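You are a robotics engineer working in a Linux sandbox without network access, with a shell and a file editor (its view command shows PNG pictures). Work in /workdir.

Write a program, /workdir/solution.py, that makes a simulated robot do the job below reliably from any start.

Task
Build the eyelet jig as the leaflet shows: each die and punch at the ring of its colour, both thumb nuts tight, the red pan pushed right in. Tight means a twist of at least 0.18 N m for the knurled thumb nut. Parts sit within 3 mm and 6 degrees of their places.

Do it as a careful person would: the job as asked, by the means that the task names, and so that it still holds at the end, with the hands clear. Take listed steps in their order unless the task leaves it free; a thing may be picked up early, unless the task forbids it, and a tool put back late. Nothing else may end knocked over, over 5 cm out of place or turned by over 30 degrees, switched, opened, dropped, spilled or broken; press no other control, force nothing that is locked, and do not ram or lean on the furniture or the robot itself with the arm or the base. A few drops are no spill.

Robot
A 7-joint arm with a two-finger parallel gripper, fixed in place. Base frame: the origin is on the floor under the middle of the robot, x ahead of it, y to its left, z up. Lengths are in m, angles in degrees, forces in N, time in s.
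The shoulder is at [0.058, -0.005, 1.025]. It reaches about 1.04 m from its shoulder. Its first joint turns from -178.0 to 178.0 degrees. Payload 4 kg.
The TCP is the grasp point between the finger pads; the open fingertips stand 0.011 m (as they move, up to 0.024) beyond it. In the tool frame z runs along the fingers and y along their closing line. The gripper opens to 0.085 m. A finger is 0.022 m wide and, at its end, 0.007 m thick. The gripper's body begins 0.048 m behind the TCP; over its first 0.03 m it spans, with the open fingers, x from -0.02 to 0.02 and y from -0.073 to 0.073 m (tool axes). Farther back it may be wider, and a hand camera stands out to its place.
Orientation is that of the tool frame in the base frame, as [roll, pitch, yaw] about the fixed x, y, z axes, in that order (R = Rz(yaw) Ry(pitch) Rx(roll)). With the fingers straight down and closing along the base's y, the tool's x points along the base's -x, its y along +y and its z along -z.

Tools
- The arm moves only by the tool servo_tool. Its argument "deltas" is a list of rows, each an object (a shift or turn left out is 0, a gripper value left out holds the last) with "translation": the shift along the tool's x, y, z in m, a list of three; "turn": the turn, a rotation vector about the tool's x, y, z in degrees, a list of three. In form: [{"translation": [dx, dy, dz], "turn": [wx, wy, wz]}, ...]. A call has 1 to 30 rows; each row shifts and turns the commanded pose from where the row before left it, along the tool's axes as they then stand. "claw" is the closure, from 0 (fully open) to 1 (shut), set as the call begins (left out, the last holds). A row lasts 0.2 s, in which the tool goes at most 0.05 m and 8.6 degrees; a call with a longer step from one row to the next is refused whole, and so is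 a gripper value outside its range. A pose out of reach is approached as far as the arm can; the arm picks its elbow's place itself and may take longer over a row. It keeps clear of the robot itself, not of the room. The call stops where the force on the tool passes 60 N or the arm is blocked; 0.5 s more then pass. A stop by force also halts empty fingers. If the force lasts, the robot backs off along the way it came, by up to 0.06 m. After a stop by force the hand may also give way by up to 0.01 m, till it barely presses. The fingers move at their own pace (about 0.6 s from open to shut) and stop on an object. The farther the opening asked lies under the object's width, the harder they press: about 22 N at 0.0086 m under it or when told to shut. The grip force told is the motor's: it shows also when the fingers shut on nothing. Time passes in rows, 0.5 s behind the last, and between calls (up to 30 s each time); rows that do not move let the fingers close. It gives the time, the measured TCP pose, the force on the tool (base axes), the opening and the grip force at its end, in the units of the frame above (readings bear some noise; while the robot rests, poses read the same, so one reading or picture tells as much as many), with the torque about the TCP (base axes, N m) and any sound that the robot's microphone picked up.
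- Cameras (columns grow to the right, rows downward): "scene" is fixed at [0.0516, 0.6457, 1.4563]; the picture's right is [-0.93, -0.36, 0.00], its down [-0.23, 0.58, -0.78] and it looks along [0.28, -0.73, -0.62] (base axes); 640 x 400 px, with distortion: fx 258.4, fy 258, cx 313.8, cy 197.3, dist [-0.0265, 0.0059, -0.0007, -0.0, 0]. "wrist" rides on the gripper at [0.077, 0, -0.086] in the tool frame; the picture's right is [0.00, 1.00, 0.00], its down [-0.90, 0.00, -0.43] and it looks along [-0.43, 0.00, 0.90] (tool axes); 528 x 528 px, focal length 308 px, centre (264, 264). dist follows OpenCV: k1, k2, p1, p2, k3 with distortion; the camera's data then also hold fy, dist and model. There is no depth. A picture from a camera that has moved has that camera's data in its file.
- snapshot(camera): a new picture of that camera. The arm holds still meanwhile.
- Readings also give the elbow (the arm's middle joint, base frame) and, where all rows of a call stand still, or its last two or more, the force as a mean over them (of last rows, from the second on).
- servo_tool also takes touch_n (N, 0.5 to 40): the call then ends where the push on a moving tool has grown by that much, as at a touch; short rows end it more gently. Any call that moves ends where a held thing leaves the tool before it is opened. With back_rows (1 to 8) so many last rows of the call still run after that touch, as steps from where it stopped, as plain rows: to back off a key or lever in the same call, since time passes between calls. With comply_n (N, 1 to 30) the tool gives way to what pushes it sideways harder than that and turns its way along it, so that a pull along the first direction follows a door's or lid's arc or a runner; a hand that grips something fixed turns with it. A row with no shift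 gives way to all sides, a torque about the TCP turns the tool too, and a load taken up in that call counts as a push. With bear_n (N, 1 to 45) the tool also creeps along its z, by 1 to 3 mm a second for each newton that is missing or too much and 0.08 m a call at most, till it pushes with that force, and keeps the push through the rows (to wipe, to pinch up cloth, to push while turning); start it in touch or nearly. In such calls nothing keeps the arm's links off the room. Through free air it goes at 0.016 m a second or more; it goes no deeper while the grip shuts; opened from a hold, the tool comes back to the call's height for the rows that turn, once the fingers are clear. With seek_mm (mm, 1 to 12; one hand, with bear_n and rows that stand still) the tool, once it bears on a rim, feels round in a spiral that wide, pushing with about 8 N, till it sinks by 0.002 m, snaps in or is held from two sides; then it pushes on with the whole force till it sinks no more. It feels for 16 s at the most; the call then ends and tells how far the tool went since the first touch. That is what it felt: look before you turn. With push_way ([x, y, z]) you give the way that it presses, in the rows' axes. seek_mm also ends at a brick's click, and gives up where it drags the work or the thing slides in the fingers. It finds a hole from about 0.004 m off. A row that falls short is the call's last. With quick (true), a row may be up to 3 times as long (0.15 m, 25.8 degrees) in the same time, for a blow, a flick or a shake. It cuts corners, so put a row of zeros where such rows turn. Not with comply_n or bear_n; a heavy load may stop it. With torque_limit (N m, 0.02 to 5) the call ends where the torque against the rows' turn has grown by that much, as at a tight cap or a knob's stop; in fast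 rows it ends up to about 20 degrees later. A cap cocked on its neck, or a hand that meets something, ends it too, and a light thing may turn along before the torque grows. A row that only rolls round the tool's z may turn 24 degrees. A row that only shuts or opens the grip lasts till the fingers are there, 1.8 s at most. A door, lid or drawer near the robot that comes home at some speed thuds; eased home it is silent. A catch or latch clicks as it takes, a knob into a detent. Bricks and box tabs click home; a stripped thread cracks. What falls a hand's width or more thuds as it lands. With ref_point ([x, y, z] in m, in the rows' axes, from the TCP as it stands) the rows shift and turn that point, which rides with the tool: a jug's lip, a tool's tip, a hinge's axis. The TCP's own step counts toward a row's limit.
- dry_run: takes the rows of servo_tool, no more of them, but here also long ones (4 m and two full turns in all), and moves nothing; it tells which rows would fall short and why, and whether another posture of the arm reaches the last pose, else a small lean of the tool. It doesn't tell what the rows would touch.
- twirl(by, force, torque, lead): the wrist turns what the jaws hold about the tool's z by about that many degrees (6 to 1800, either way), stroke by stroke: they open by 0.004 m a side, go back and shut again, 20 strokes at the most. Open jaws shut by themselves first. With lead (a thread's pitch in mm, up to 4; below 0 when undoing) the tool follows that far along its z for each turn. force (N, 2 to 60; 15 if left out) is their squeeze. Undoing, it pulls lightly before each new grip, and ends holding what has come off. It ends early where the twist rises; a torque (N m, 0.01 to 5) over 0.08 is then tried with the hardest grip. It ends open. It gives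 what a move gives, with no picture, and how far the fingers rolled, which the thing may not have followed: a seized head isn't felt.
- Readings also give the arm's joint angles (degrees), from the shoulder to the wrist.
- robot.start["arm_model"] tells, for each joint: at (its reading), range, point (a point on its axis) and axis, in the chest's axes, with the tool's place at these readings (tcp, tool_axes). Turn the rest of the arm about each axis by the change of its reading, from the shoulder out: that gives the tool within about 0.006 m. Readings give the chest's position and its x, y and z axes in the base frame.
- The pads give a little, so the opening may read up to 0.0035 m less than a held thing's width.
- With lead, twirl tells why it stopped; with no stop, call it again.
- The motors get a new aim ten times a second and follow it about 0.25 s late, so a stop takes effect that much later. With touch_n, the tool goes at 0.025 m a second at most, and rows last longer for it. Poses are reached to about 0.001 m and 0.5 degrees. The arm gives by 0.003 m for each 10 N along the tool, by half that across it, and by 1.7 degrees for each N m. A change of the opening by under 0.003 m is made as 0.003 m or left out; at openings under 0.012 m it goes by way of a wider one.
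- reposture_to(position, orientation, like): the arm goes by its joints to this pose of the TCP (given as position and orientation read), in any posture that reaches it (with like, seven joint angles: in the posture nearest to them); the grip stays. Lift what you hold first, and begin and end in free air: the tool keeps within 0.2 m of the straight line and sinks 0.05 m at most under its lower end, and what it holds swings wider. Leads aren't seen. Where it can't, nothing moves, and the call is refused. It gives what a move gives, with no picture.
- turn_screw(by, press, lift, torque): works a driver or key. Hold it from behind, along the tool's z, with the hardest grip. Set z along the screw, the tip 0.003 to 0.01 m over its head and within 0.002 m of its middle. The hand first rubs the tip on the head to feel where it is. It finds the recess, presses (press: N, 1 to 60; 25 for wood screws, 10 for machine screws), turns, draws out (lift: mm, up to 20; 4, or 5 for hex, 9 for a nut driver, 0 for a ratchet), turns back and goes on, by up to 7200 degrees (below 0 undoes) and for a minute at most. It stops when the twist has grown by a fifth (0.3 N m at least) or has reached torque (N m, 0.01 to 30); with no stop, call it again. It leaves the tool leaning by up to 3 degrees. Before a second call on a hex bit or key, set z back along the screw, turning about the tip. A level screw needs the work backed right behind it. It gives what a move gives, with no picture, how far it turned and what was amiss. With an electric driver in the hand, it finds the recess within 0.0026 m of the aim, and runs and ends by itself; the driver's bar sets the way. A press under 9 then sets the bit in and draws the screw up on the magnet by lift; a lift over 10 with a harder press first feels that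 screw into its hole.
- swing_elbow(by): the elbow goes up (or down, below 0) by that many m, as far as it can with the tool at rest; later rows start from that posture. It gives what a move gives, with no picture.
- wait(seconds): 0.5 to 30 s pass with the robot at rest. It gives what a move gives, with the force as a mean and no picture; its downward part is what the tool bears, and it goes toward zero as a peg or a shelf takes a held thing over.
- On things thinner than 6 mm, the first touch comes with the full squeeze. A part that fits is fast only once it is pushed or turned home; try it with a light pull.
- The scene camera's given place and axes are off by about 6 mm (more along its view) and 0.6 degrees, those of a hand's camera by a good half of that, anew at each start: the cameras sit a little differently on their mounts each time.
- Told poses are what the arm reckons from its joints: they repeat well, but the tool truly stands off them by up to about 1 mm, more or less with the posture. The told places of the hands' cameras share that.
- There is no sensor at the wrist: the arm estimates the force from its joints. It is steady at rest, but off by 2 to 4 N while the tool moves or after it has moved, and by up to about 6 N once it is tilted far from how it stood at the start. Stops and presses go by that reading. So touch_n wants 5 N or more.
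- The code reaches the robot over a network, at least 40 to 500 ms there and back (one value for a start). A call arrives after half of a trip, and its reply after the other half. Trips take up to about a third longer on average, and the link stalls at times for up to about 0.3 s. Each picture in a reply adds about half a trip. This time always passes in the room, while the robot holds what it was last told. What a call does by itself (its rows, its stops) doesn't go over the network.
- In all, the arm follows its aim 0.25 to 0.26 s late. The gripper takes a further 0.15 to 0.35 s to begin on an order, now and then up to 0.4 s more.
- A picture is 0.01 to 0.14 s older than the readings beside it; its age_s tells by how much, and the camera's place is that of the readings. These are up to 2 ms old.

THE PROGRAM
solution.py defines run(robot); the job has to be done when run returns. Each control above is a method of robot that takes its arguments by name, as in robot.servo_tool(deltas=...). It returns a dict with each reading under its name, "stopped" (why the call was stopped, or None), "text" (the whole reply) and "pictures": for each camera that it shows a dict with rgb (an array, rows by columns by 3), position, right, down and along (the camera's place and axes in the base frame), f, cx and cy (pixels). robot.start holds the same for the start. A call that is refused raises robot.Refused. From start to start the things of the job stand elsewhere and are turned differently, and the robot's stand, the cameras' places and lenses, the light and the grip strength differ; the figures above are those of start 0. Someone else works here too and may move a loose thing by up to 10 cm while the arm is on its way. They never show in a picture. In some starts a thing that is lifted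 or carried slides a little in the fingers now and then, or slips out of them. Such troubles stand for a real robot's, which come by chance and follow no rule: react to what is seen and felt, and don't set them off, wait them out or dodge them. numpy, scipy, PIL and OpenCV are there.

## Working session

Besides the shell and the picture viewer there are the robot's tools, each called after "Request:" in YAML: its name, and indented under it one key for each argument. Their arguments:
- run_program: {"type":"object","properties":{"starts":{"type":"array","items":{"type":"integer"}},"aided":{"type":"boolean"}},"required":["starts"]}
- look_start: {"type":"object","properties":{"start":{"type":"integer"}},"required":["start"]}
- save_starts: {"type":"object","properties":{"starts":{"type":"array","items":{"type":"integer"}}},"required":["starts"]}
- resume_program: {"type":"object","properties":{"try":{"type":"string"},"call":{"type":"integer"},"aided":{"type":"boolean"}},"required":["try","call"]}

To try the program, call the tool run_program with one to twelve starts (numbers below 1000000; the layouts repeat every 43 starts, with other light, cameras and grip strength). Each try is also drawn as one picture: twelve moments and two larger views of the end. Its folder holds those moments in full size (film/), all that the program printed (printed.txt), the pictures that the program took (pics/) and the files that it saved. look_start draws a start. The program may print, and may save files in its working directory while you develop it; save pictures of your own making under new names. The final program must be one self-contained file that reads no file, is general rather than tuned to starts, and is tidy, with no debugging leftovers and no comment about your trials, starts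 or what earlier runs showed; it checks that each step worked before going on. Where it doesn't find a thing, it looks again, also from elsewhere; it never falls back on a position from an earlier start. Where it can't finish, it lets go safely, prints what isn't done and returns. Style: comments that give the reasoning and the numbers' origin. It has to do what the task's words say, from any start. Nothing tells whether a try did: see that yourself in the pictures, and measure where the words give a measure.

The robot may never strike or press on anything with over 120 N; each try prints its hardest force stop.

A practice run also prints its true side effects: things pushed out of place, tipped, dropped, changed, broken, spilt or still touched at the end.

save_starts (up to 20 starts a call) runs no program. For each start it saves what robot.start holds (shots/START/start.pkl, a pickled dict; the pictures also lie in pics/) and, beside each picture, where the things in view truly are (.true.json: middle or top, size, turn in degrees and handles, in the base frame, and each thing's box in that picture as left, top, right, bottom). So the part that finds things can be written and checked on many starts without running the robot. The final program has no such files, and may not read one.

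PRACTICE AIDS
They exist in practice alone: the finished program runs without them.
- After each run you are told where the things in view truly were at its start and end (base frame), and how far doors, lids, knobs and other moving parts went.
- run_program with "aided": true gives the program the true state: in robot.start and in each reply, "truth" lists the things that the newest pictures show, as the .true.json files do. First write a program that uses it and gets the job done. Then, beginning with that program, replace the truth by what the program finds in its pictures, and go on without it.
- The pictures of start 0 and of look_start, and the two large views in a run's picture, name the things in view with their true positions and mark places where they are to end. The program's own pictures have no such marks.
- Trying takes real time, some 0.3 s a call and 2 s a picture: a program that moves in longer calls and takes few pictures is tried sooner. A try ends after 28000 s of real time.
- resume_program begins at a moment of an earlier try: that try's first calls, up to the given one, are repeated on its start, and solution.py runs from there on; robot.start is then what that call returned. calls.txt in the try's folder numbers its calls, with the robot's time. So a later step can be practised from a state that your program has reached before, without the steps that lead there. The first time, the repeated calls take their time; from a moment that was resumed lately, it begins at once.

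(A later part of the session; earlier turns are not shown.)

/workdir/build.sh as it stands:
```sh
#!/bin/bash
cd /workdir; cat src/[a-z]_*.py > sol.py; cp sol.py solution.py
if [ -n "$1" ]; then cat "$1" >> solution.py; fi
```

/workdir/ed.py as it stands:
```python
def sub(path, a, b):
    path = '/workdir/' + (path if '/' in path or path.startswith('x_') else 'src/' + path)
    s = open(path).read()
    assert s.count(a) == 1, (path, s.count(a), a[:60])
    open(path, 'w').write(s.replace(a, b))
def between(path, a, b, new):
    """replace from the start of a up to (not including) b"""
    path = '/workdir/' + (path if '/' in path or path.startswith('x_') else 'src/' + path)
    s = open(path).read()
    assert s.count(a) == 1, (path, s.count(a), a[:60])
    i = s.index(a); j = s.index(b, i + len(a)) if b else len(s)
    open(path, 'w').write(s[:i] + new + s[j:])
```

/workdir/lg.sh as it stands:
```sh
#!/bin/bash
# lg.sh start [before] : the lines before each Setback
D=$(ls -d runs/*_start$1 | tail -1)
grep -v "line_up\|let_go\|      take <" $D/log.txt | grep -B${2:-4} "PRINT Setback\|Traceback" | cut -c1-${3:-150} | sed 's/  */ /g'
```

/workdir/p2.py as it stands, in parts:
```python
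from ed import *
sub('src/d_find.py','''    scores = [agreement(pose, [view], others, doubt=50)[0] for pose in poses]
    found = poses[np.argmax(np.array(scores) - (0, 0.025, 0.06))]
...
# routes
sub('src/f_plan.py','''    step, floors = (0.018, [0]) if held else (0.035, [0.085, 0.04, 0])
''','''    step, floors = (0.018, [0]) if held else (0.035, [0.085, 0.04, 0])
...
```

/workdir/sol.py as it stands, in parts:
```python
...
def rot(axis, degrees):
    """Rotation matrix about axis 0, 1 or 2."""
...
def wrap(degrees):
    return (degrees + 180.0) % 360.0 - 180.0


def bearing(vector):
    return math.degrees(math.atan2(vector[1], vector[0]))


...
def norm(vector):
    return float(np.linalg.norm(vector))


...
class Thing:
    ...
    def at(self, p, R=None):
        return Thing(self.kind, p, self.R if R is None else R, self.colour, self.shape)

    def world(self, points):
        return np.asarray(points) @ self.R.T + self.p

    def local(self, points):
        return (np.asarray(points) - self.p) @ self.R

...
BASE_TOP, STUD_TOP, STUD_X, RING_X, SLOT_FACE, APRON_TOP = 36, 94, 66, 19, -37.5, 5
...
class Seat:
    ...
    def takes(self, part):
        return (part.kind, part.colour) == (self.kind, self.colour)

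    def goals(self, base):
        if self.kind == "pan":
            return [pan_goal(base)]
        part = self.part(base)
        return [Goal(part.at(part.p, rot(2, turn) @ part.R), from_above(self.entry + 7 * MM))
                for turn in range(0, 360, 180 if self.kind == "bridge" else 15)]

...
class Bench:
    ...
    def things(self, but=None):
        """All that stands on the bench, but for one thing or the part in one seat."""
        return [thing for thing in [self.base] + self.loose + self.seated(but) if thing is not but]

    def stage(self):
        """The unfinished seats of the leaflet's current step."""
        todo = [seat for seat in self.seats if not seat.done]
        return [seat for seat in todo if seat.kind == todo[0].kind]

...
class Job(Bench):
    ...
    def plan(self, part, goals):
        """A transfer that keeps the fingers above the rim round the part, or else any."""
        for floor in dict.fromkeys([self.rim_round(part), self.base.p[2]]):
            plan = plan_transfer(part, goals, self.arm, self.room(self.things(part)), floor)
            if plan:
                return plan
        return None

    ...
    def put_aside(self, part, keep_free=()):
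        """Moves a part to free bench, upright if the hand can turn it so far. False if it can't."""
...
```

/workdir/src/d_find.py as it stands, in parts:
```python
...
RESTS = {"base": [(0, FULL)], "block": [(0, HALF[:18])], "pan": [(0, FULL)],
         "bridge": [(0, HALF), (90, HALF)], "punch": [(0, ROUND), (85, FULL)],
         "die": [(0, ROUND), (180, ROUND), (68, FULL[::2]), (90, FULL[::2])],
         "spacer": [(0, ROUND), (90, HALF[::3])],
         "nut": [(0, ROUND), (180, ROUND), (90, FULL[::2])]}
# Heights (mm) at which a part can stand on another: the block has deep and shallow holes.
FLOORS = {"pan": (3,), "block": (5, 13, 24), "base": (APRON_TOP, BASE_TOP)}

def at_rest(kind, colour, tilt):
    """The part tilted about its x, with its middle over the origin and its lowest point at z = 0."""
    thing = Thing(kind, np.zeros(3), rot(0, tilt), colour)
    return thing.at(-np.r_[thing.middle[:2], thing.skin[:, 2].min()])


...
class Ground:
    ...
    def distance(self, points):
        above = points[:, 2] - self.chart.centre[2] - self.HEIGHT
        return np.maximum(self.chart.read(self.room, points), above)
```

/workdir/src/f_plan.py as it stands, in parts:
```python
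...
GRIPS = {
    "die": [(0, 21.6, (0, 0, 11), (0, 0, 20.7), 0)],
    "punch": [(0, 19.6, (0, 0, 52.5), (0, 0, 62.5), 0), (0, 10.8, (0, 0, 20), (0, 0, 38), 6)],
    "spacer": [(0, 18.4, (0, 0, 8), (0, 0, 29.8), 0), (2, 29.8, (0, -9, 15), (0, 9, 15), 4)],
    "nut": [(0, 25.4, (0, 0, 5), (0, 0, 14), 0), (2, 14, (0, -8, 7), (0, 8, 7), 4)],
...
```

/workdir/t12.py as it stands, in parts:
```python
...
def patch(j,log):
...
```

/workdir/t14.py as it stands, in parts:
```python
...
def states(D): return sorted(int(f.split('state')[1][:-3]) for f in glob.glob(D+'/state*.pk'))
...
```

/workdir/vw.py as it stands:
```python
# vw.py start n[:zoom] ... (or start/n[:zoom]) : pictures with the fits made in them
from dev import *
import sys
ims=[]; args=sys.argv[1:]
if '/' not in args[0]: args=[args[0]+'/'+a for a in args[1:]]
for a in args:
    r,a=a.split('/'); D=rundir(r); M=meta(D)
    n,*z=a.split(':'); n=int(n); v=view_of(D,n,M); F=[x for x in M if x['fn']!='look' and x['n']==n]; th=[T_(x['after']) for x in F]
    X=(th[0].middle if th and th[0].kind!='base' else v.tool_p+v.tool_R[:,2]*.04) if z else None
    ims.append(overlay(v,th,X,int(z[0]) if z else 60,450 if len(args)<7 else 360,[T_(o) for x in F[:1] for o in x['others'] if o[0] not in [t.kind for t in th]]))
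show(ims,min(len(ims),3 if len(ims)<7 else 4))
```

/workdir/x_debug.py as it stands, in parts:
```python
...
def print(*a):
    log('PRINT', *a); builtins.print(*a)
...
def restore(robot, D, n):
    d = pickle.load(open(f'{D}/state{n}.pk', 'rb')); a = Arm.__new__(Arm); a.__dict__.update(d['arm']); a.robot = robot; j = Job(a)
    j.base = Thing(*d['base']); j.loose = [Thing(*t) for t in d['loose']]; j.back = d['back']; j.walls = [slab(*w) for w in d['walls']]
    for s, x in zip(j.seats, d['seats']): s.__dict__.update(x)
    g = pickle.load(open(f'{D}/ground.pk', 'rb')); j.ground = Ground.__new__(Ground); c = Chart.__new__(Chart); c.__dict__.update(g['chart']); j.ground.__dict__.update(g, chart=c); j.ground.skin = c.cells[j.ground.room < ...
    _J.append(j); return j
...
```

Request:
run_program:
  starts: [100,124,109,111,113,115,118,119,123,125,127,128]
  aided: true

```text
start 100: the program ran to its end; ended at 979 s after 345 calls; force stops 0; side effects: none; picture: runs/024_start100/film.png
truly, at the start (base frame, m): eyelet jig base middle [0.61, 0.05, 0.787], turned -90.0 degrees; slug pan middle [0.484, 0.231, 0.747], turned 36.0 degrees; brass die middle [0.509, 0.286, 0.75], turned 67.0 degrees; brass punch middle [0.654, 0.274, 0.773], turned 25.0 degrees; black die middle [0.605, 0.296, 0.75], turned 71.0 degrees; black punch middle [0.626, 0.199, 0.778], turned -91.0 degrees; guide bridge middle [0.445, -0.103, 0.748], turned -92.0 degrees; spacer tube middle [0.462, 0.036, 0.755], turned 175.0 degrees; spacer tube middle [0.607, -0.102, 0.755], turned -100.0 degrees; knurled thumb nut middle [0.523, -0.025, 0.747], turned -120.0 degrees; knurled thumb nut middle [0.636, -0.168, 0.747], turned -13.0 degrees; punch block middle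 [0.6, 0.225, 0.752], turned -91.0 degrees; large pocket template middle [0.477, 0.43, 0.752], turned 10.0 degrees; small pocket template middle [0.557, 0.43, 0.752], turned -165.0 degrees; red collar template middle [0.396, 0.429, 0.752], turned -65.0 degrees; cuff template middle [0.637, 0.43, 0.752], turned -82.0 degrees
truly, at the end (base frame, m): eyelet jig base middle [0.61, 0.05, 0.787], turned -90.0 degrees; slug pan middle [0.604, 0.05, 0.753], turned -90.0 degrees; brass die middle [0.622, 0.069, 0.775], turned 36.0 degrees; brass punch middle [0.622, 0.069, 0.819], turned 10.0 degrees; black die middle [0.622, 0.031, 0.775], turned 48.0 degrees; black punch middle [0.622, 0.031, 0.819], turned -106.0 degrees; guide bridge middle [0.622, 0.05, 0.814], turned -90.0 degrees; spacer tube middle [0.622, -0.015, 0.791], turned 160.0 degrees; spacer tube middle [0.622, 0.116, 0.791], turned -84.0 degrees; knurled thumb nut middle [0.622, -0.016, 0.829], turned -147.0 degrees; knurled thumb nut middle [0.622, 0.116, 0.829], turned -11.0 degrees; eyelet jig leaflet middle [0.801, 0.041, 0.88], turned -90.0 degrees; punch block middle [0.6, 0.225, 0.752], turned -91.0 degrees; tension disc middle [0.551, -0.28, 0.761], turned 90.0 degrees; tension disc middle [0.603, -0.28, 0.761], turned 90.0 degrees; tension disc middle [0.499, -0.28, 0.761], turned 90.0 degrees
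The jig is built.
cpu 48 t 978.7 looks 63 done 10

start 124: the program ran to its end; ended at 1181 s after 484 calls; force stops 0; side effects: none; picture: runs/024_start124/film.png
truly, at the start (base frame, m): eyelet jig base middle [0.61, 0.2, 0.787], turned -90.0 degrees; slug pan middle [0.497, 0.31, 0.747], turned -81.0 degrees; brass die middle [0.525, 0.333, 0.754], turned -175.0 degrees; brass punch middle [0.699, 0.334, 0.773], turned -80.0 degrees; black die middle [0.586, 0.437, 0.75], turned 28.0 degrees; black punch middle [0.689, 0.244, 0.773], turned -78.0 degrees; guide bridge middle [0.509, 0.113, 0.748], turned 92.0 degrees; spacer tube middle [0.692, 0.08, 0.755], turned 170.0 degrees; spacer tube middle [0.694, 0.151, 0.755], turned -19.0 degrees; knurled thumb nut middle [0.62, 0.035, 0.747], turned -83.0 degrees; knurled thumb nut middle [0.509, -0.012, 0.747], turned 139.0 degrees; red collar template middle [0.397, 0.579, 0.752], turned -65.0 degrees
truly, at the end (base frame, m): eyelet jig base middle [0.61, 0.2, 0.787], turned -90.0 degrees; slug pan middle [0.604, 0.201, 0.753], turned -90.0 degrees; brass die middle [0.622, 0.219, 0.775], turned 170.0 degrees; brass punch middle [0.622, 0.219, 0.819], turned -80.0 degrees; black die middle [0.621, 0.181, 0.775], turned 13.0 degrees; black punch middle [0.679, 0.219, 0.748], turned -32.0 degrees; guide bridge middle [0.622, 0.2, 0.814], turned 90.0 degrees; spacer tube middle [0.622, 0.134, 0.791], turned 171.0 degrees; knurled thumb nut middle [0.622, 0.266, 0.829], turned -94.0 degrees; knurled thumb nut middle [0.622, 0.134, 0.829], turned 129.0 degrees; eyelet jig leaflet middle [0.81, 0.229, 0.88], turned -90.0 degrees; punch block middle [0.622, 0.375, 0.752], turned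 -90.0 degrees; tension disc middle [0.603, -0.13, 0.761], turned 90.0 degrees; tension disc middle [0.655, -0.13, 0.761], turned 90.0 degrees; tension disc middle [0.551, -0.13, 0.761], turned 90.0 degrees; tension disc middle [0.499, -0.13, 0.761], turned 90.0 degrees
Setback: stopped in row 3: the force on the tool changed by as much as was asked
Setback: the pan is not where it was
Setback: stopped in row 9: the held thing left the tool
Setback: the black punch can't be gripped
Setback: the black punch can't be gripped
Setback: the black punch can't be gripped
Setback: the black punch can't be gripped
Setback: the black punch can't be gripped
Setback: the black punch can't be gripped
Not done: black punch
cpu 91 t 1180.6 looks 97 done 9

start 109: the program ran to its end; ended at 1053 s after 394 calls; force stops 0; side effects: none; picture: runs/024_start109/film.png
truly, at the start (base frame, m): eyelet jig base middle [0.71, 0.2, 0.787], turned -90.0 degrees; slug pan middle [0.578, 0.234, 0.747], turned -116.0 degrees; brass die middle [0.656, 0.357, 0.75], turned 125.0 degrees; brass punch middle [0.738, 0.427, 0.773], turned 40.0 degrees; black die middle [0.649, 0.415, 0.75], turned 114.0 degrees; black punch middle [0.76, 0.328, 0.778], turned -89.0 degrees; guide bridge middle [0.644, 0.002, 0.748], turned -178.0 degrees; spacer tube middle [0.574, 0.125, 0.755], turned 44.0 degrees; spacer tube middle [0.633, 0.134, 0.755], turned 157.0 degrees; knurled thumb nut middle [0.604, 0.079, 0.747], turned -11.0 degrees; knurled thumb nut middle [0.713, -0.076, 0.747], turned 99.0 degrees; red collar template middle [0.496, 0.579, 0.752], turned -65.0 degrees; large pocket template middle [0.577, 0.58, 0.752], turned 10.0 degrees
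truly, at the end (base frame, m): eyelet jig base middle [0.669, 0.197, 0.787], turned -80.0 degrees; slug pan middle [0.664, 0.195, 0.753], turned -80.0 degrees; brass die middle [0.678, 0.218, 0.775], turned 79.0 degrees; brass punch middle [0.678, 0.218, 0.819], turned 50.0 degrees; black die middle [0.684, 0.179, 0.775], turned 95.0 degrees; black punch middle [0.684, 0.181, 0.819], turned -49.0 degrees; guide bridge middle [0.681, 0.199, 0.814], turned -80.0 degrees; spacer tube middle [0.693, 0.133, 0.791], turned 39.0 degrees; spacer tube middle [0.67, 0.263, 0.791], turned 168.0 degrees; knurled thumb nut middle [0.692, 0.134, 0.829], turned -42.0 degrees; knurled thumb nut middle [0.67, 0.264, 0.829], turned 93.0 degrees; eyelet jig leaflet middle [0.884, 0.218, 0.88], turned -90.0 degrees; punch block middle [0.733, 0.353, 0.752], turned -89.0 degrees; tension disc middle [0.599, -0.13, 0.761], turned 90.0 degrees; tension disc middle [0.651, -0.13, 0.761], turned 90.0 degrees; tension disc middle [0.703, -0.13, 0.761], turned 90.0 degrees
The jig is built.
cpu 56 t 1052.1 looks 75 done 10

start 111: the program ran to its end; ended at 923 s after 362 calls; force stops 0; side effects: none; picture: runs/024_start111/film.png
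truly, at the start (base frame, m): eyelet jig base middle [0.71, 0.05, 0.787], turned -90.0 degrees; slug pan middle [0.594, 0.107, 0.747], turned -83.0 degrees; brass die middle [0.652, 0.233, 0.75], turned -118.0 degrees; brass punch middle [0.864, 0.271, 0.773], turned 164.0 degrees; black die middle [0.702, 0.284, 0.75], turned -18.0 degrees; black punch middle [0.748, 0.2, 0.778], turned -90.0 degrees; guide bridge middle [0.615, -0.038, 0.748], turned -79.0 degrees; spacer tube middle [0.535, -0.157, 0.755], turned -124.0 degrees; spacer tube middle [0.723, -0.139, 0.755], turned -126.0 degrees; knurled thumb nut middle [0.646, -0.168, 0.747], turned -58.0 degrees; knurled thumb nut middle [0.775, -0.212, 0.747], turned 126.0 degrees; red collar template middle [0.496, 0.429, 0.752], turned -65.0 degrees; large pocket template middle [0.577, 0.43, 0.752], turned 10.0 degrees; punch block middle [0.722, 0.225, 0.752], turned -90.0 degrees; small pocket template middle [0.657, 0.43, 0.752], turned -165.0 degrees; cuff template middle [0.737, 0.43, 0.752], turned -82.0 degrees
truly, at the end (base frame, m): eyelet jig base middle [0.71, 0.05, 0.787], turned -90.0 degrees; slug pan middle [0.704, 0.05, 0.753], turned -90.0 degrees; brass die middle [0.722, 0.069, 0.775], turned -178.0 degrees; brass punch middle [0.723, 0.07, 0.819], turned 120.0 degrees; black die middle [0.722, 0.031, 0.775], turned -33.0 degrees; black punch middle [0.722, 0.031, 0.819], turned -120.0 degrees; guide bridge middle [0.722, 0.051, 0.814], turned -90.0 degrees; spacer tube middle [0.722, -0.015, 0.791], turned -109.0 degrees; spacer tube middle [0.722, 0.117, 0.791], turned -110.0 degrees; knurled thumb nut middle [0.722, -0.016, 0.829], turned -68.0 degrees; knurled thumb nut middle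 [0.722, 0.116, 0.829], turned 113.0 degrees; eyelet jig leaflet middle [0.909, -0.002, 0.88], turned -89.0 degrees; punch block middle [0.721, 0.225, 0.752], turned -90.0 degrees; tension disc middle [0.651, -0.28, 0.761], turned 90.0 degrees; tension disc middle [0.703, -0.28, 0.761], turned 90.0 degrees; tension disc middle [0.599, -0.28, 0.761], turned 90.0 degrees
The jig is built.
cpu 52 t 922.5 looks 69 done 10

start 113: the program ran to its end; ended at 1043 s after 386 calls; force stops 0; side effects: none; picture: runs/024_start113/film.png
truly, at the start (base frame, m): eyelet jig base middle [0.56, 0.15, 0.787], turned -90.0 degrees; slug pan middle [0.415, 0.238, 0.747], turned -108.0 degrees; brass die middle [0.486, 0.312, 0.75], turned -1.0 degrees; brass punch middle [0.655, 0.356, 0.773], turned 93.0 degrees; black die middle [0.469, 0.361, 0.75], turned 140.0 degrees; black punch middle [0.594, 0.279, 0.778], turned -84.0 degrees; guide bridge middle [0.453, -0.086, 0.748], turned 32.0 degrees; spacer tube middle [0.455, 0.072, 0.755], turned -46.0 degrees; spacer tube middle [0.461, 0.02, 0.755], turned -114.0 degrees; knurled thumb nut middle [0.44, 0.15, 0.747], turned 15.0 degrees; knurled thumb nut middle [0.531, 0.006, 0.747], turned -172.0 degrees; red collar template middle [0.346, 0.529, 0.752], turned -65.0 degrees; large pocket template middle [0.427, 0.53, 0.752], turned 10.0 degrees; punch block middle [0.566, 0.301, 0.752], turned -84.0 degrees; small pocket template middle [0.507, 0.53, 0.752], turned -165.0 degrees
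truly, at the end (base frame, m): eyelet jig base middle [0.56, 0.15, 0.787], turned -90.0 degrees; slug pan middle [0.555, 0.149, 0.753], turned -90.0 degrees; brass die middle [0.573, 0.169, 0.775], turned -46.0 degrees; brass punch middle [0.572, 0.169, 0.819], turned 78.0 degrees; black die middle [0.572, 0.131, 0.775], turned 110.0 degrees; black punch middle [0.572, 0.131, 0.819], turned -99.0 degrees; guide bridge middle [0.572, 0.15, 0.814], turned 90.0 degrees; spacer tube middle [0.572, 0.216, 0.791], turned -32.0 degrees; spacer tube middle [0.573, 0.084, 0.791], turned -100.0 degrees; knurled thumb nut middle [0.572, 0.216, 0.829], turned -10.0 degrees; knurled thumb nut middle [0.572, 0.084, 0.829], turned 179.0 degrees; eyelet jig leaflet middle [0.724, 0.083, 0.88], turned -91.0 degrees; punch block middle [0.566, 0.301, 0.752], turned -84.0 degrees; tension disc middle [0.501, -0.18, 0.761], turned 90.0 degrees; tension disc middle [0.553, -0.18, 0.761], turned 90.0 degrees; tension disc middle [0.449, -0.18, 0.761], turned 90.0 degrees
The jig is built.
cpu 50 t 1042.5 looks 71 done 10

start 115: the program ran to its end; ended at 1324 s after 622 calls; force stops 0; side effects: none; picture: runs/024_start115/film.png
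truly, at the start (base frame, m): eyelet jig base middle [0.61, 0.15, 0.787], turned -90.0 degrees; slug pan middle [0.487, 0.236, 0.747], turned 113.0 degrees; brass die middle [0.514, 0.319, 0.75], turned 83.0 degrees; brass punch middle [0.685, 0.351, 0.773], turned -81.0 degrees; black die middle [0.523, 0.365, 0.75], turned -89.0 degrees; black punch middle [0.651, 0.265, 0.773], turned 96.0 degrees; guide bridge middle [0.501, 0.043, 0.748], turned -90.0 degrees; spacer tube middle [0.462, 0.159, 0.755], turned 63.0 degrees; spacer tube middle [0.592, -0.054, 0.755], turned -55.0 degrees; knurled thumb nut middle [0.657, -0.009, 0.747], turned -150.0 degrees; knurled thumb nut middle [0.561, -0.109, 0.747], turned -139.0 degrees; red collar template middle [0.396, 0.529, 0.752], turned -65.0 degrees; large pocket template middle [0.477, 0.53, 0.752], turned 10.0 degrees; small pocket template middle [0.557, 0.53, 0.752], turned -165.0 degrees
truly, at the end (base frame, m): eyelet jig base middle [0.61, 0.15, 0.787], turned -90.0 degrees; slug pan middle [0.604, 0.151, 0.753], turned -90.0 degrees; brass die middle [0.623, 0.169, 0.775], turned 89.0 degrees; brass punch middle [0.622, 0.169, 0.819], turned -96.0 degrees; black die middle [0.622, 0.131, 0.775], turned -120.0 degrees; black punch middle [0.622, 0.131, 0.819], turned 80.0 degrees; guide bridge middle [0.622, 0.151, 0.814], turned -90.0 degrees; spacer tube middle [0.622, 0.085, 0.791], turned 46.0 degrees; spacer tube middle [0.622, 0.217, 0.791], turned -24.0 degrees; knurled thumb nut middle [0.622, 0.216, 0.829], turned -160.0 degrees; knurled thumb nut middle [0.622, 0.084, 0.829], turned -151.0 degrees; eyelet jig leaflet middle [0.808, 0.165, 0.88], turned -90.0 degrees; punch block middle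 [0.622, 0.325, 0.752], turned -90.0 degrees; tension disc middle [0.603, -0.18, 0.761], turned 90.0 degrees; disc peg board middle [0.577, -0.205, 0.753], turned -90.0 degrees; tension disc middle [0.603, -0.23, 0.758], turned 90.0 degrees
Setback: the pan has turned in the fingers
Setback: stopped in row 21: the held thing left the tool
Setback: stopped in row 8: the held thing left the tool
Setback: stopped in row 3: the held thing left the tool
Setback: the fingers missed the bridge
The jig is built.
cpu 81 t 1324.3 looks 112 done 10

start 118: the program ran to its end; ended at 958 s after 331 calls; force stops 0; side effects: none; picture: runs/024_start118/film.png
truly, at the start (base frame, m): eyelet jig base middle [0.71, 0.05, 0.787], turned -90.0 degrees; slug pan middle [0.576, 0.15, 0.747], turned 134.0 degrees; brass die middle [0.653, 0.203, 0.75], turned 94.0 degrees; brass punch middle [0.708, 0.284, 0.773], turned 104.0 degrees; black die middle [0.594, 0.286, 0.75], turned -79.0 degrees; black punch middle [0.748, 0.2, 0.778], turned -90.0 degrees; guide bridge middle [0.577, -0.118, 0.748], turned -87.0 degrees; spacer tube middle [0.631, -0.036, 0.755], turned 99.0 degrees; spacer tube middle [0.705, -0.14, 0.755], turned 153.0 degrees; knurled thumb nut middle [0.698, -0.094, 0.747], turned -172.0 degrees; knurled thumb nut middle [0.731, -0.204, 0.747], turned -141.0 degrees; red collar template middle [0.496, 0.429, 0.752], turned -65.0 degrees
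truly, at the end (base frame, m): eyelet jig base middle [0.71, 0.05, 0.787], turned -90.0 degrees; slug pan middle [0.704, 0.05, 0.753], turned -90.0 degrees; brass die middle [0.722, 0.069, 0.775], turned 50.0 degrees; brass punch middle [0.722, 0.069, 0.819], turned 89.0 degrees; black die middle [0.722, 0.031, 0.775], turned -109.0 degrees; black punch middle [0.722, 0.032, 0.819], turned -105.0 degrees; guide bridge middle [0.722, 0.05, 0.814], turned -90.0 degrees; spacer tube middle [0.722, -0.015, 0.791], turned 98.0 degrees; spacer tube middle [0.723, 0.116, 0.791], turned 168.0 degrees; knurled thumb nut middle [0.722, -0.016, 0.829], turned 180.0 degrees; knurled thumb nut middle [0.722, 0.116, 0.829], turned -133.0 degrees; eyelet jig leaflet middle [0.883, 0.023, 0.88], turned -92.0 degrees; punch block middle [0.722, 0.225, 0.752], turned -90.0 degrees; tension disc middle [0.651, -0.28, 0.761], turned 90.0 degrees; tension disc middle [0.703, -0.28, 0.761], turned 90.0 degrees; tension disc middle [0.599, -0.28, 0.761], turned 90.0 degrees
The jig is built.
cpu 47 t 957.0 looks 63 done 10

start 119: the program ran to its end; ended at 979 s after 376 calls; force stops 0; side effects: none; picture: runs/024_start119/film.png
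truly, at the start (base frame, m): eyelet jig base middle [0.66, 0.1, 0.787], turned -90.0 degrees; slug pan middle [0.538, 0.137, 0.747], turned 101.0 degrees; brass die middle [0.65, 0.215, 0.75], turned 133.0 degrees; brass punch middle [0.736, 0.283, 0.773], turned 132.0 degrees; black die middle [0.666, 0.345, 0.75], turned 34.0 degrees; black punch middle [0.745, 0.184, 0.773], turned 93.0 degrees; guide bridge middle [0.534, -0.01, 0.748], turned -79.0 degrees; spacer tube middle [0.631, -0.09, 0.755], turned 87.0 degrees; spacer tube middle [0.651, -0.043, 0.755], turned -92.0 degrees; knurled thumb nut middle [0.598, -0.033, 0.747], turned -105.0 degrees; knurled thumb nut middle [0.515, -0.161, 0.747], turned 89.0 degrees; tension disc middle [0.549, -0.23, 0.761], turned 90.0 degrees; tension disc middle [0.601, -0.23, 0.761], turned 90.0 degrees; tension disc middle [0.549, -0.28, 0.758], turned 90.0 degrees; tension disc middle [0.653, -0.23, 0.761], turned 90.0 degrees; tension disc middle [0.601, -0.28, 0.758], turned 90.0 degrees
truly, at the end (base frame, m): eyelet jig base middle [0.66, 0.1, 0.787], turned -90.0 degrees; slug pan middle [0.654, 0.099, 0.753], turned -89.0 degrees; brass die middle [0.672, 0.119, 0.775], turned 117.0 degrees; brass punch middle [0.672, 0.119, 0.819], turned 102.0 degrees; black die middle [0.672, 0.081, 0.775], turned 20.0 degrees; black punch middle [0.672, 0.081, 0.819], turned 92.0 degrees; guide bridge middle [0.672, 0.1, 0.814], turned -90.0 degrees; spacer tube middle [0.672, 0.034, 0.791], turned 104.0 degrees; spacer tube middle [0.673, 0.166, 0.791], turned -76.0 degrees; knurled thumb nut middle [0.672, 0.166, 0.829], turned -126.0 degrees; knurled thumb nut middle [0.672, 0.034, 0.829], turned 83.0 degrees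; eyelet jig leaflet middle [0.856, 0.1, 0.88], turned -90.0 degrees; punch block middle [0.672, 0.275, 0.752], turned -90.0 degrees; tension disc middle [0.601, -0.23, 0.761], turned 90.0 degrees; tension disc middle [0.653, -0.23, 0.761], turned 90.0 degrees; disc peg board middle [0.627, -0.255, 0.753], turned -90.0 degrees
Setback: the spacer is not where it was
The jig is built.
cpu 54 t 978.2 looks 72 done 10

start 123: the program ran to its end; ended at 902 s after 350 calls; force stops 0; side effects: none; picture: runs/024_start123/film.png
truly, at the start (base frame, m): eyelet jig base middle [0.56, 0.05, 0.787], turned -90.0 degrees; slug pan middle [0.43, 0.085, 0.747], turned -175.0 degrees; brass die middle [0.48, 0.181, 0.75], turned -54.0 degrees; brass punch middle [0.679, 0.242, 0.773], turned -54.0 degrees; black die middle [0.473, 0.26, 0.75], turned -165.0 degrees; black punch middle [0.594, 0.195, 0.778], turned -93.0 degrees; guide bridge middle [0.472, -0.16, 0.748], turned -108.0 degrees; spacer tube middle [0.545, -0.127, 0.755], turned 136.0 degrees; spacer tube middle [0.469, -0.021, 0.755], turned 32.0 degrees; knurled thumb nut middle [0.607, -0.114, 0.747], turned 56.0 degrees; knurled thumb nut middle [0.596, -0.224, 0.747], turned -20.0 degrees; punch block middle [0.569, 0.221, 0.752], turned -93.0 degrees; eyelet jig leaflet middle [0.734, -0.027, 0.88], turned -91.0 degrees
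truly, at the end (base frame, m): eyelet jig base middle [0.56, 0.05, 0.787], turned -90.0 degrees; slug pan middle [0.554, 0.05, 0.753], turned -90.0 degrees; brass die middle [0.572, 0.069, 0.775], turned -70.0 degrees; brass punch middle [0.572, 0.07, 0.819], turned -69.0 degrees; black die middle [0.572, 0.031, 0.775], turned 164.0 degrees; black punch middle [0.573, 0.032, 0.819], turned -108.0 degrees; guide bridge middle [0.572, 0.05, 0.814], turned -90.0 degrees; spacer tube middle [0.572, 0.116, 0.791], turned 150.0 degrees; spacer tube middle [0.572, -0.016, 0.791], turned 31.0 degrees; knurled thumb nut middle [0.572, -0.016, 0.829], turned 60.0 degrees; knurled thumb nut middle [0.572, 0.116, 0.829], turned 1.0 degrees; eyelet jig leaflet middle [0.734, -0.027, 0.88], turned -91.0 degrees; punch block middle [0.569, 0.221, 0.752], turned -93.0 degrees; tension disc middle [0.501, -0.28, 0.761], turned 90.0 degrees; tension disc middle [0.553, -0.28, 0.761], turned 90.0 degrees; tension disc middle [0.449, -0.28, 0.761], turned 90.0 degrees
The jig is built.
cpu 47 t 902.2 looks 63 done 10

start 125: the program ran to its end; ended at 1014 s after 407 calls; force stops 0; side effects: none; picture: runs/024_start125/film.png
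truly, at the start (base frame, m): eyelet jig base middle [0.71, 0.1, 0.787], turned -90.0 degrees; slug pan middle [0.6, 0.221, 0.747], turned 86.0 degrees; brass die middle [0.649, 0.253, 0.75], turned -68.0 degrees; brass punch middle [0.796, 0.296, 0.773], turned -17.0 degrees; black die middle [0.644, 0.297, 0.75], turned 41.0 degrees; black punch middle [0.782, 0.229, 0.773], turned 42.0 degrees; guide bridge middle [0.578, -0.089, 0.748], turned 93.0 degrees; spacer tube middle [0.591, 0.091, 0.755], turned 33.0 degrees; spacer tube middle [0.607, 0.159, 0.755], turned -32.0 degrees; knurled thumb nut middle [0.751, -0.037, 0.747], turned 58.0 degrees; knurled thumb nut middle [0.635, -0.08, 0.747], turned 170.0 degrees; tension disc middle [0.599, -0.23, 0.761], turned 90.0 degrees; tension disc middle [0.599, -0.28, 0.758], turned 90.0 degrees; tension disc middle [0.651, -0.23, 0.761], turned 90.0 degrees; tension disc middle [0.651, -0.28, 0.758], turned 90.0 degrees; disc peg board middle [0.677, -0.255, 0.753], turned -90.0 degrees
truly, at the end (base frame, m): eyelet jig base middle [0.71, 0.1, 0.787], turned -90.0 degrees; slug pan middle [0.704, 0.099, 0.753], turned -90.0 degrees; brass die middle [0.722, 0.12, 0.775], turned -129.0 degrees; brass punch middle [0.722, 0.119, 0.819], turned -63.0 degrees; black die middle [0.722, 0.081, 0.775], turned 27.0 degrees; black punch middle [0.722, 0.08, 0.819], turned 72.0 degrees; guide bridge middle [0.722, 0.1, 0.814], turned 90.0 degrees; spacer tube middle [0.722, 0.166, 0.791], turned 33.0 degrees; spacer tube middle [0.722, 0.034, 0.791], turned -48.0 degrees; knurled thumb nut middle [0.722, 0.166, 0.829], turned 50.0 degrees; knurled thumb nut middle [0.722, 0.034, 0.829], turned 165.0 degrees;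 eyelet jig leaflet middle [0.907, 0.13, 0.88], turned -90.0 degrees; punch block middle [0.722, 0.275, 0.752], turned -90.0 degrees; tension disc middle [0.651, -0.23, 0.761], turned 90.0 degrees; tension disc middle [0.703, -0.23, 0.761], turned 90.0 degrees; tension disc middle [0.599, -0.23, 0.761], turned 90.0 degrees
The jig is built.
cpu 52 t 1013.9 looks 73 done 10

start 127: the program ran to its end; ended at 932 s after 371 calls; force stops 0; side effects: none; picture: runs/024_start127/film.png
truly, at the start (base frame, m): eyelet jig base middle [0.71, 0.05, 0.787], turned -90.0 degrees; slug pan middle [0.581, 0.145, 0.747], turned -114.0 degrees; brass die middle [0.661, 0.185, 0.75], turned 118.0 degrees; brass punch middle [0.734, 0.301, 0.773], turned -39.0 degrees; black die middle [0.616, 0.226, 0.75], turned 92.0 degrees; black punch middle [0.795, 0.192, 0.773], turned -162.0 degrees; guide bridge middle [0.583, -0.17, 0.748], turned -49.0 degrees; spacer tube middle [0.558, -0.054, 0.755], turned 113.0 degrees; spacer tube middle [0.589, 0.052, 0.755], turned 56.0 degrees; knurled thumb nut middle [0.602, -0.006, 0.747], turned 95.0 degrees; knurled thumb nut middle [0.776, -0.144, 0.747], turned -151.0 degrees
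truly, at the end (base frame, m): eyelet jig base middle [0.71, 0.05, 0.787], turned -90.0 degrees; slug pan middle [0.704, 0.051, 0.753], turned -90.0 degrees; brass die middle [0.722, 0.069, 0.775], turned 73.0 degrees; brass punch middle [0.722, 0.07, 0.819], turned -24.0 degrees; black die middle [0.722, 0.031, 0.775], turned 77.0 degrees; black punch middle [0.722, 0.032, 0.819], turned -176.0 degrees; guide bridge middle [0.722, 0.051, 0.814], turned -90.0 degrees; spacer tube middle [0.723, -0.016, 0.791], turned 128.0 degrees; spacer tube middle [0.722, 0.117, 0.791], turned 56.0 degrees; knurled thumb nut middle [0.722, -0.016, 0.829], turned 68.0 degrees; knurled thumb nut middle [0.722, 0.116, 0.829], turned -158.0 degrees; eyelet jig leaflet middle [0.906, 0.05, 0.88], turned -90.0 degrees; punch block middle [0.722, 0.225, 0.752], turned -90.0 degrees; tension disc middle [0.651, -0.28, 0.761], turned 90.0 degrees; tension disc middle [0.703, -0.28, 0.761], turned 90.0 degrees; tension disc middle [0.599, -0.28, 0.761], turned 90.0 degrees
The jig is built.
cpu 48 t 931.3 looks 67 done 10

start 128: the program ran to its end; ended at 903 s after 343 calls; force stops 0; side effects: none; picture: runs/024_start128/film.png
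truly, at the start (base frame, m): eyelet jig base middle [0.66, 0.2, 0.787], turned -90.0 degrees; slug pan middle [0.538, 0.337, 0.747], turned 167.0 degrees; brass die middle [0.626, 0.329, 0.763], turned -89.0 degrees; brass punch middle [0.709, 0.433, 0.773], turned 63.0 degrees; black die middle [0.598, 0.434, 0.75], turned -57.0 degrees; black punch middle [0.678, 0.33, 0.778], turned -89.0 degrees; guide bridge middle [0.518, 0.109, 0.748], turned 110.0 degrees; spacer tube middle [0.741, 0.371, 0.755], turned -99.0 degrees; spacer tube middle [0.628, -0.007, 0.755], turned -129.0 degrees; knurled thumb nut middle [0.707, 0.005, 0.747], turned 162.0 degrees; knurled thumb nut middle [0.565, -0.032, 0.747], turned -65.0 degrees; tension disc middle [0.549, -0.18, 0.758], turned 90.0 degrees; tension disc middle [0.549, -0.13, 0.761], turned 90.0 degrees; tension disc middle [0.601, -0.18, 0.758], turned 90.0 degrees; tension disc middle [0.601, -0.13, 0.761], turned 90.0 degrees; tension disc middle [0.653, -0.18, 0.758], turned 90.0 degrees
truly, at the end (base frame, m): eyelet jig base middle [0.66, 0.2, 0.787], turned -90.0 degrees; slug pan middle [0.654, 0.2, 0.753], turned -90.0 degrees; brass die middle [0.672, 0.219, 0.775], turned -119.0 degrees; brass punch middle [0.671, 0.218, 0.819], turned 18.0 degrees; black die middle [0.672, 0.181, 0.775], turned -72.0 degrees; black punch middle [0.672, 0.18, 0.819], turned -100.0 degrees; guide bridge middle [0.672, 0.2, 0.814], turned 90.0 degrees; spacer tube middle [0.672, 0.266, 0.791], turned -118.0 degrees; spacer tube middle [0.672, 0.134, 0.791], turned -114.0 degrees; knurled thumb nut middle [0.672, 0.266, 0.829], turned 151.0 degrees; knurled thumb nut middle [0.672, 0.134, 0.829], turned -75.0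 degrees; eyelet jig leaflet middle [0.859, 0.198, 0.88], turned -90.0 degrees; punch block middle [0.651, 0.354, 0.752], turned -89.0 degrees; tension disc middle [0.653, -0.13, 0.761], turned 90.0 degrees; tension disc middle [0.705, -0.13, 0.761], turned 90.0 degrees; disc peg board middle [0.627, -0.155, 0.753], turned -90.0 degrees
The jig is built.
cpu 48 t 903.2 looks 63 done 10
```

```bash
cd /workdir; ./lg.sh 124 3 170 | head -40 | cut -c1-200; D=runs/024_start124; grep "black punch" $D/log.txt | tail -3 | sed 's/  */ /g' | grep -o "<black punch[^>]*>"; ls $D | grep -c "^v"; python3 vw.py 124/95 124/96 124/97 124/94
```

```text
 107.8 look 18
 107.8 fit_held bridge 0.84 d[-0.6 0.3 0.1] turn[0. 0. 0.]
 110.8 ! [651. -47.2 779.9] F [0.1, 1.2, 2.7] ['stopped in row 3: the force on the tool changed by as much as was asked; the commanded pos']
 110.8 PRINT Setback: stopped in row 3: the force on the tool changed by as much as was asked
--
 182.1 pick <pan [508.7 312.1 740. ] y-81 t0> G(h9 t0 held[49. -0. 26.])
 189.1 look 27
 189.1 fit pan -0.03 d[-3.5 0.3 -0. ] turn[ 0. 0. -4.5]
 189.1 PRINT Setback: the pan is not where it was
--
1026.9 look 73
1026.9 fit black punch 0.73 d[-0.6 -0.3 -0. ] turn[0. 0. 0.]
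1030.8 ! [671.5 197.2 872.5] F [0.3, -0.2, 0.8] ['stopped in row 9: the held thing left the tool; the commanded pose is now the measured one']
1030.8 PRINT Setback: stopped in row 9: the held thing left the tool
--
1054.4 STEP 432
1054.4 put_aside <black punch [689.8 249.5 745.4] y-20 t85>
1054.4 clear_round <black punch [689.8 249.5 745.4] y-20 t85> .
1054.4 PRINT Setback: the black punch can't be gripped
--
1077.9 STEP 442
1077.9 put_aside <black punch [689.6 249. 745.4] y-20 t84>
1077.9 clear_round <black punch [689.6 249. 745.4] y-20 t84> .
1077.9 PRINT Setback: the black punch can't be gripped
--
1101.9 STEP 452
1101.9 put_aside <black punch [689.6 249.5 745.4] y-20 t85>
1101.9 clear_round <black punch [689.6 249.5 745.4] y-20 t85> .
1101.9 PRINT Setback: the black punch can't be gripped
--
1126.2 STEP 463
1126.2 put_aside <black punch [689.7 249.1 745.4] y-20 t84>
1126.2 clear_round <black punch [689.7 249.1 745.4] y-20 t84> .
1126.2 PRINT Setback: the black punch can't be gripped
--
1149.8 STEP 473
1149.8 put_aside <black punch [689.9 249.6 745.4] y-20 t85>
1149.8 clear_round <black punch [689.9 249.6 745.4] y-20 t85> .
1149.8 PRINT Setback: the black punch can't be gripped
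--
<black punch [689.6 249.1 745.4] y-20 t85>
97
```

View /workdir/pics/m.png

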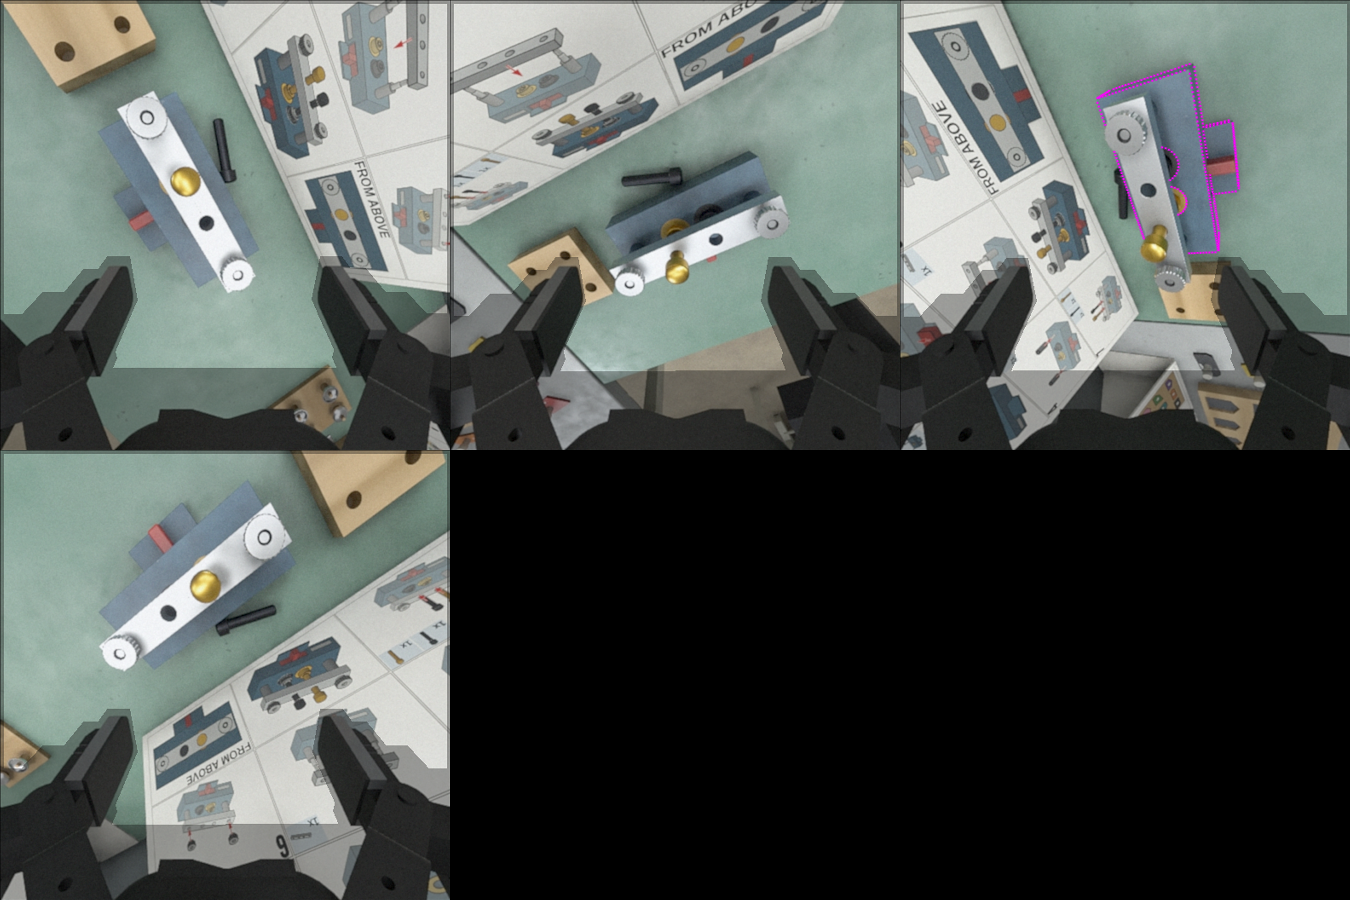

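```bash
cd /workdir && python3 - <<'EOF'
from ed import *
sub('src/f_plan.py','''    "die": [(0, 21.6, (0, 0, 11), (0, 0, 20.7), 0)],
    "punch": [(0, 19.6, (0, 0, 52.5), (0, 0, 62.5), 0), (0, 10.8, (0, 0, 20), (0, 0, 38), 6)],
''','''    "die": [(0, 21.6, (0, 0, 11), (0, 0, 20.7), 0), (2, 20.7, (0, -6, 10.3), (0, 6, 10.3), 6)],
    "punch": [(0, 19.6, (0, 0, 52.5), (0, 0, 62.5), 0), (0, 10.8, (0, 0, 20), (0, 0, 38), 6),
              (0, 10.8, (0, 0, 2), (0, 0, 20), 9), (2, 63.5, (0, -5, 31.7), (0, 5, 31.7), 6)],
''')
sub('src/d_find.py','''FLOORS = {"pan": (3,), "block": (5, 13, 24), "base": (APRON_TOP, BASE_TOP)}''',
'''FLOORS = {"pan": (3, 14), "block": (5, 13, 24), "base": (APRON_TOP, BASE_TOP), "bridge": (16,)}''')
EOF
./build.sh x_debug.py; export OMP_NUM_THREADS=1; python3 t14.py 124 -1
cat > t20.py <<'EOF'
# random fallen parts beside the jig: is there any plan?
from t14 import *
rng=np.random.default_rng(int(sys.argv[2])); res={}
for it in range(int(sys.argv[1])):
    D=rng.choice(sorted(glob.glob('runs/024_*'))); S=states(D)
    kind=rng.choice(['die','spacer','nut','punch','punch'])
    J=[j for j in (restore(D,n) for n in S) if j.stage() and j.stage()[0].kind==kind and j.stage()[0].short is None]
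    j=J[rng.integers(len(J))]; seat=j.stage()[0]; old=[p for p in j.loose if seat.takes(p)]
    if not old: continue
    j.loose.remove(old[0]); tilt=RESTS[kind][rng.integers(len(RESTS[kind]))][0] if kind!='punch' else 85
    while True:
        m=at_rest(kind,seat.colour,tilt); Rz=rot(2,rng.uniform(0,360)); c=j.base.world([rng.uniform(-.14,.14),rng.uniform(-.1,.1),0])
        part=m.at(c+Rz@m.p,Rz@m.R); g=j.base.distance(part.skin).min()
        if 0<g<.012 and all(t.distance(part.skin).min()>0 for t in j.things()+j.walls[1:]): break
    j.loose.append(part); log=[]; patch(j,log); t=time.time()
    try: ok='seat' if j.plan(part,seat.goals(j.base)) else 'aside' if j.put_aside(part) else 'NONE'
    except Setback as e: ok='SETB'
    res.setdefault((kind,tilt),[]).append(ok)
    if ok in('NONE','SETB'): print(ok,D[5:],kind,tilt,np.round(j.base.local(part.middle)*1000),'axis',round(wrap(bearing(part.R[:,2])-j.base.yaw)),'gap',round(g*1000),f'r{norm((part.p-j.arm.shoulder)[:2]):.2f} {time.time()-t:.0f}s',flush=True)
for k,v in sorted(res.items()): print(k,{x:v.count(x) for x in set(v)})
EOF
(timeout 550 python3 t20.py 60 1 > /tmp/a1 &  timeout 550 python3 t20.py 60 2 > /tmp/a2; wait); cat /tmp/a1 /tmp/a2 | sed 's/np.str_//; s/  */ /g'
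```

```text
  SETBACK the black punch can't be gripped
NONE 024_start118 nut 90 [-48. 58. 13.] axis -166 gap 6 r0.73 1s
NONE 024_start115 punch 85 [-67. 68. 8.] axis -146 gap 6 r0.67 5s
NONE 024_start128 nut 90 [-71. 54. 13.] axis -122 gap 4 r0.73 4s
NONE 024_start119 punch 85 [-72. -49. 8.] axis -1 gap 2 r0.60 6s
NONE 024_start113 die 180 [ 2. 57. 10.] axis 48 gap 9 r0.59 10s
NONE 024_start109 die 68 [-96. -23. 10.] axis -123 gap 1 r0.65 1s
NONE 024_start109 punch 85 [-59. 56. 8.] axis -3 gap 7 r0.72 4s
NONE 024_start119 nut 180 [ 53. -56. 7.] axis 121 gap 6 r0.56 12s
NONE 024_start111 punch 85 [-99. 72. 8.] axis -49 gap 5 r0.78 3s
NONE 024_start118 spacer 90 [16. 54. 9.] axis 91 gap 1 r0.70 1s
NONE 024_start128 spacer 90 [-98. 51. 9.] axis -120 gap 9 r0.74 2s
NONE 024_start118 punch 85 [107. 37. 8.] axis -97 gap 8 r0.73 2s
NONE 024_start124 punch 85 [-27. 71. 8.] axis -47 gap 3 r0.70 5s
(('die'), 0) {'seat': 5}
(('die'), 68) {'NONE': 1}
(('die'), 90) {'aside': 3}
(('die'), 180) {'aside': 2, 'NONE': 1}
(('nut'), 0) {'seat': 4}
(('nut'), 90) {'aside': 4, 'seat': 1, 'NONE': 2}
(('nut'), 180) {'aside': 3, 'NONE': 1}
(('punch'), 85) {'seat': 2, 'aside': 12, 'NONE': 6}
(('spacer'), 0) {'seat': 6}
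(('spacer'), 90) {'aside': 4, 'seat': 1, 'NONE': 2}
NONE 024_start113 punch 85 [-50. 56. 8.] axis 8 gap 9 r0.61 5s
NONE 024_start118 punch 85 [-91. 67. 8.] axis -22 gap 8 r0.76 2s
NONE 024_start113 nut 0 [-68. 53. 7.] axis 90 gap 3 r0.60 31s
NONE 024_start115 punch 85 [-29. 69. 8.] axis -54 gap 0 r0.68 5s
NONE 024_start113 nut 90 [-32. 62. 13.] axis -131 gap 11 r0.60 6s
NONE 024_start109 spacer 90 [-68. 58. 9.] axis -174 gap 9 r0.72 2s
NONE 024_start111 punch 85 [-60. 67. 8.] axis -26 gap 7 r0.75 3s
NONE 024_start115 spacer 0 [-102. 38. 15.] axis 90 gap 8 r0.65 58s
NONE 024_start127 punch 85 [20. 54. 8.] axis 173 gap 7 r0.71 4s
(('die'), 0) {'seat': 2}
(('die'), 68) {'seat': 2}
(('die'), 90) {'aside': 2}
(('die'), 180) {'aside': 3}
(('nut'), 0) {'NONE': 1}
(('nut'), 90) {'aside': 4, 'NONE': 1}
(('nut'), 180) {'aside': 4}
(('punch'), 85) {'aside': 10, 'seat': 8, 'NONE': 5}
(('spacer'), 0) {'seat': 11, 'NONE': 1}
(('spacer'), 90) {'aside': 5, 'NONE': 1}
```

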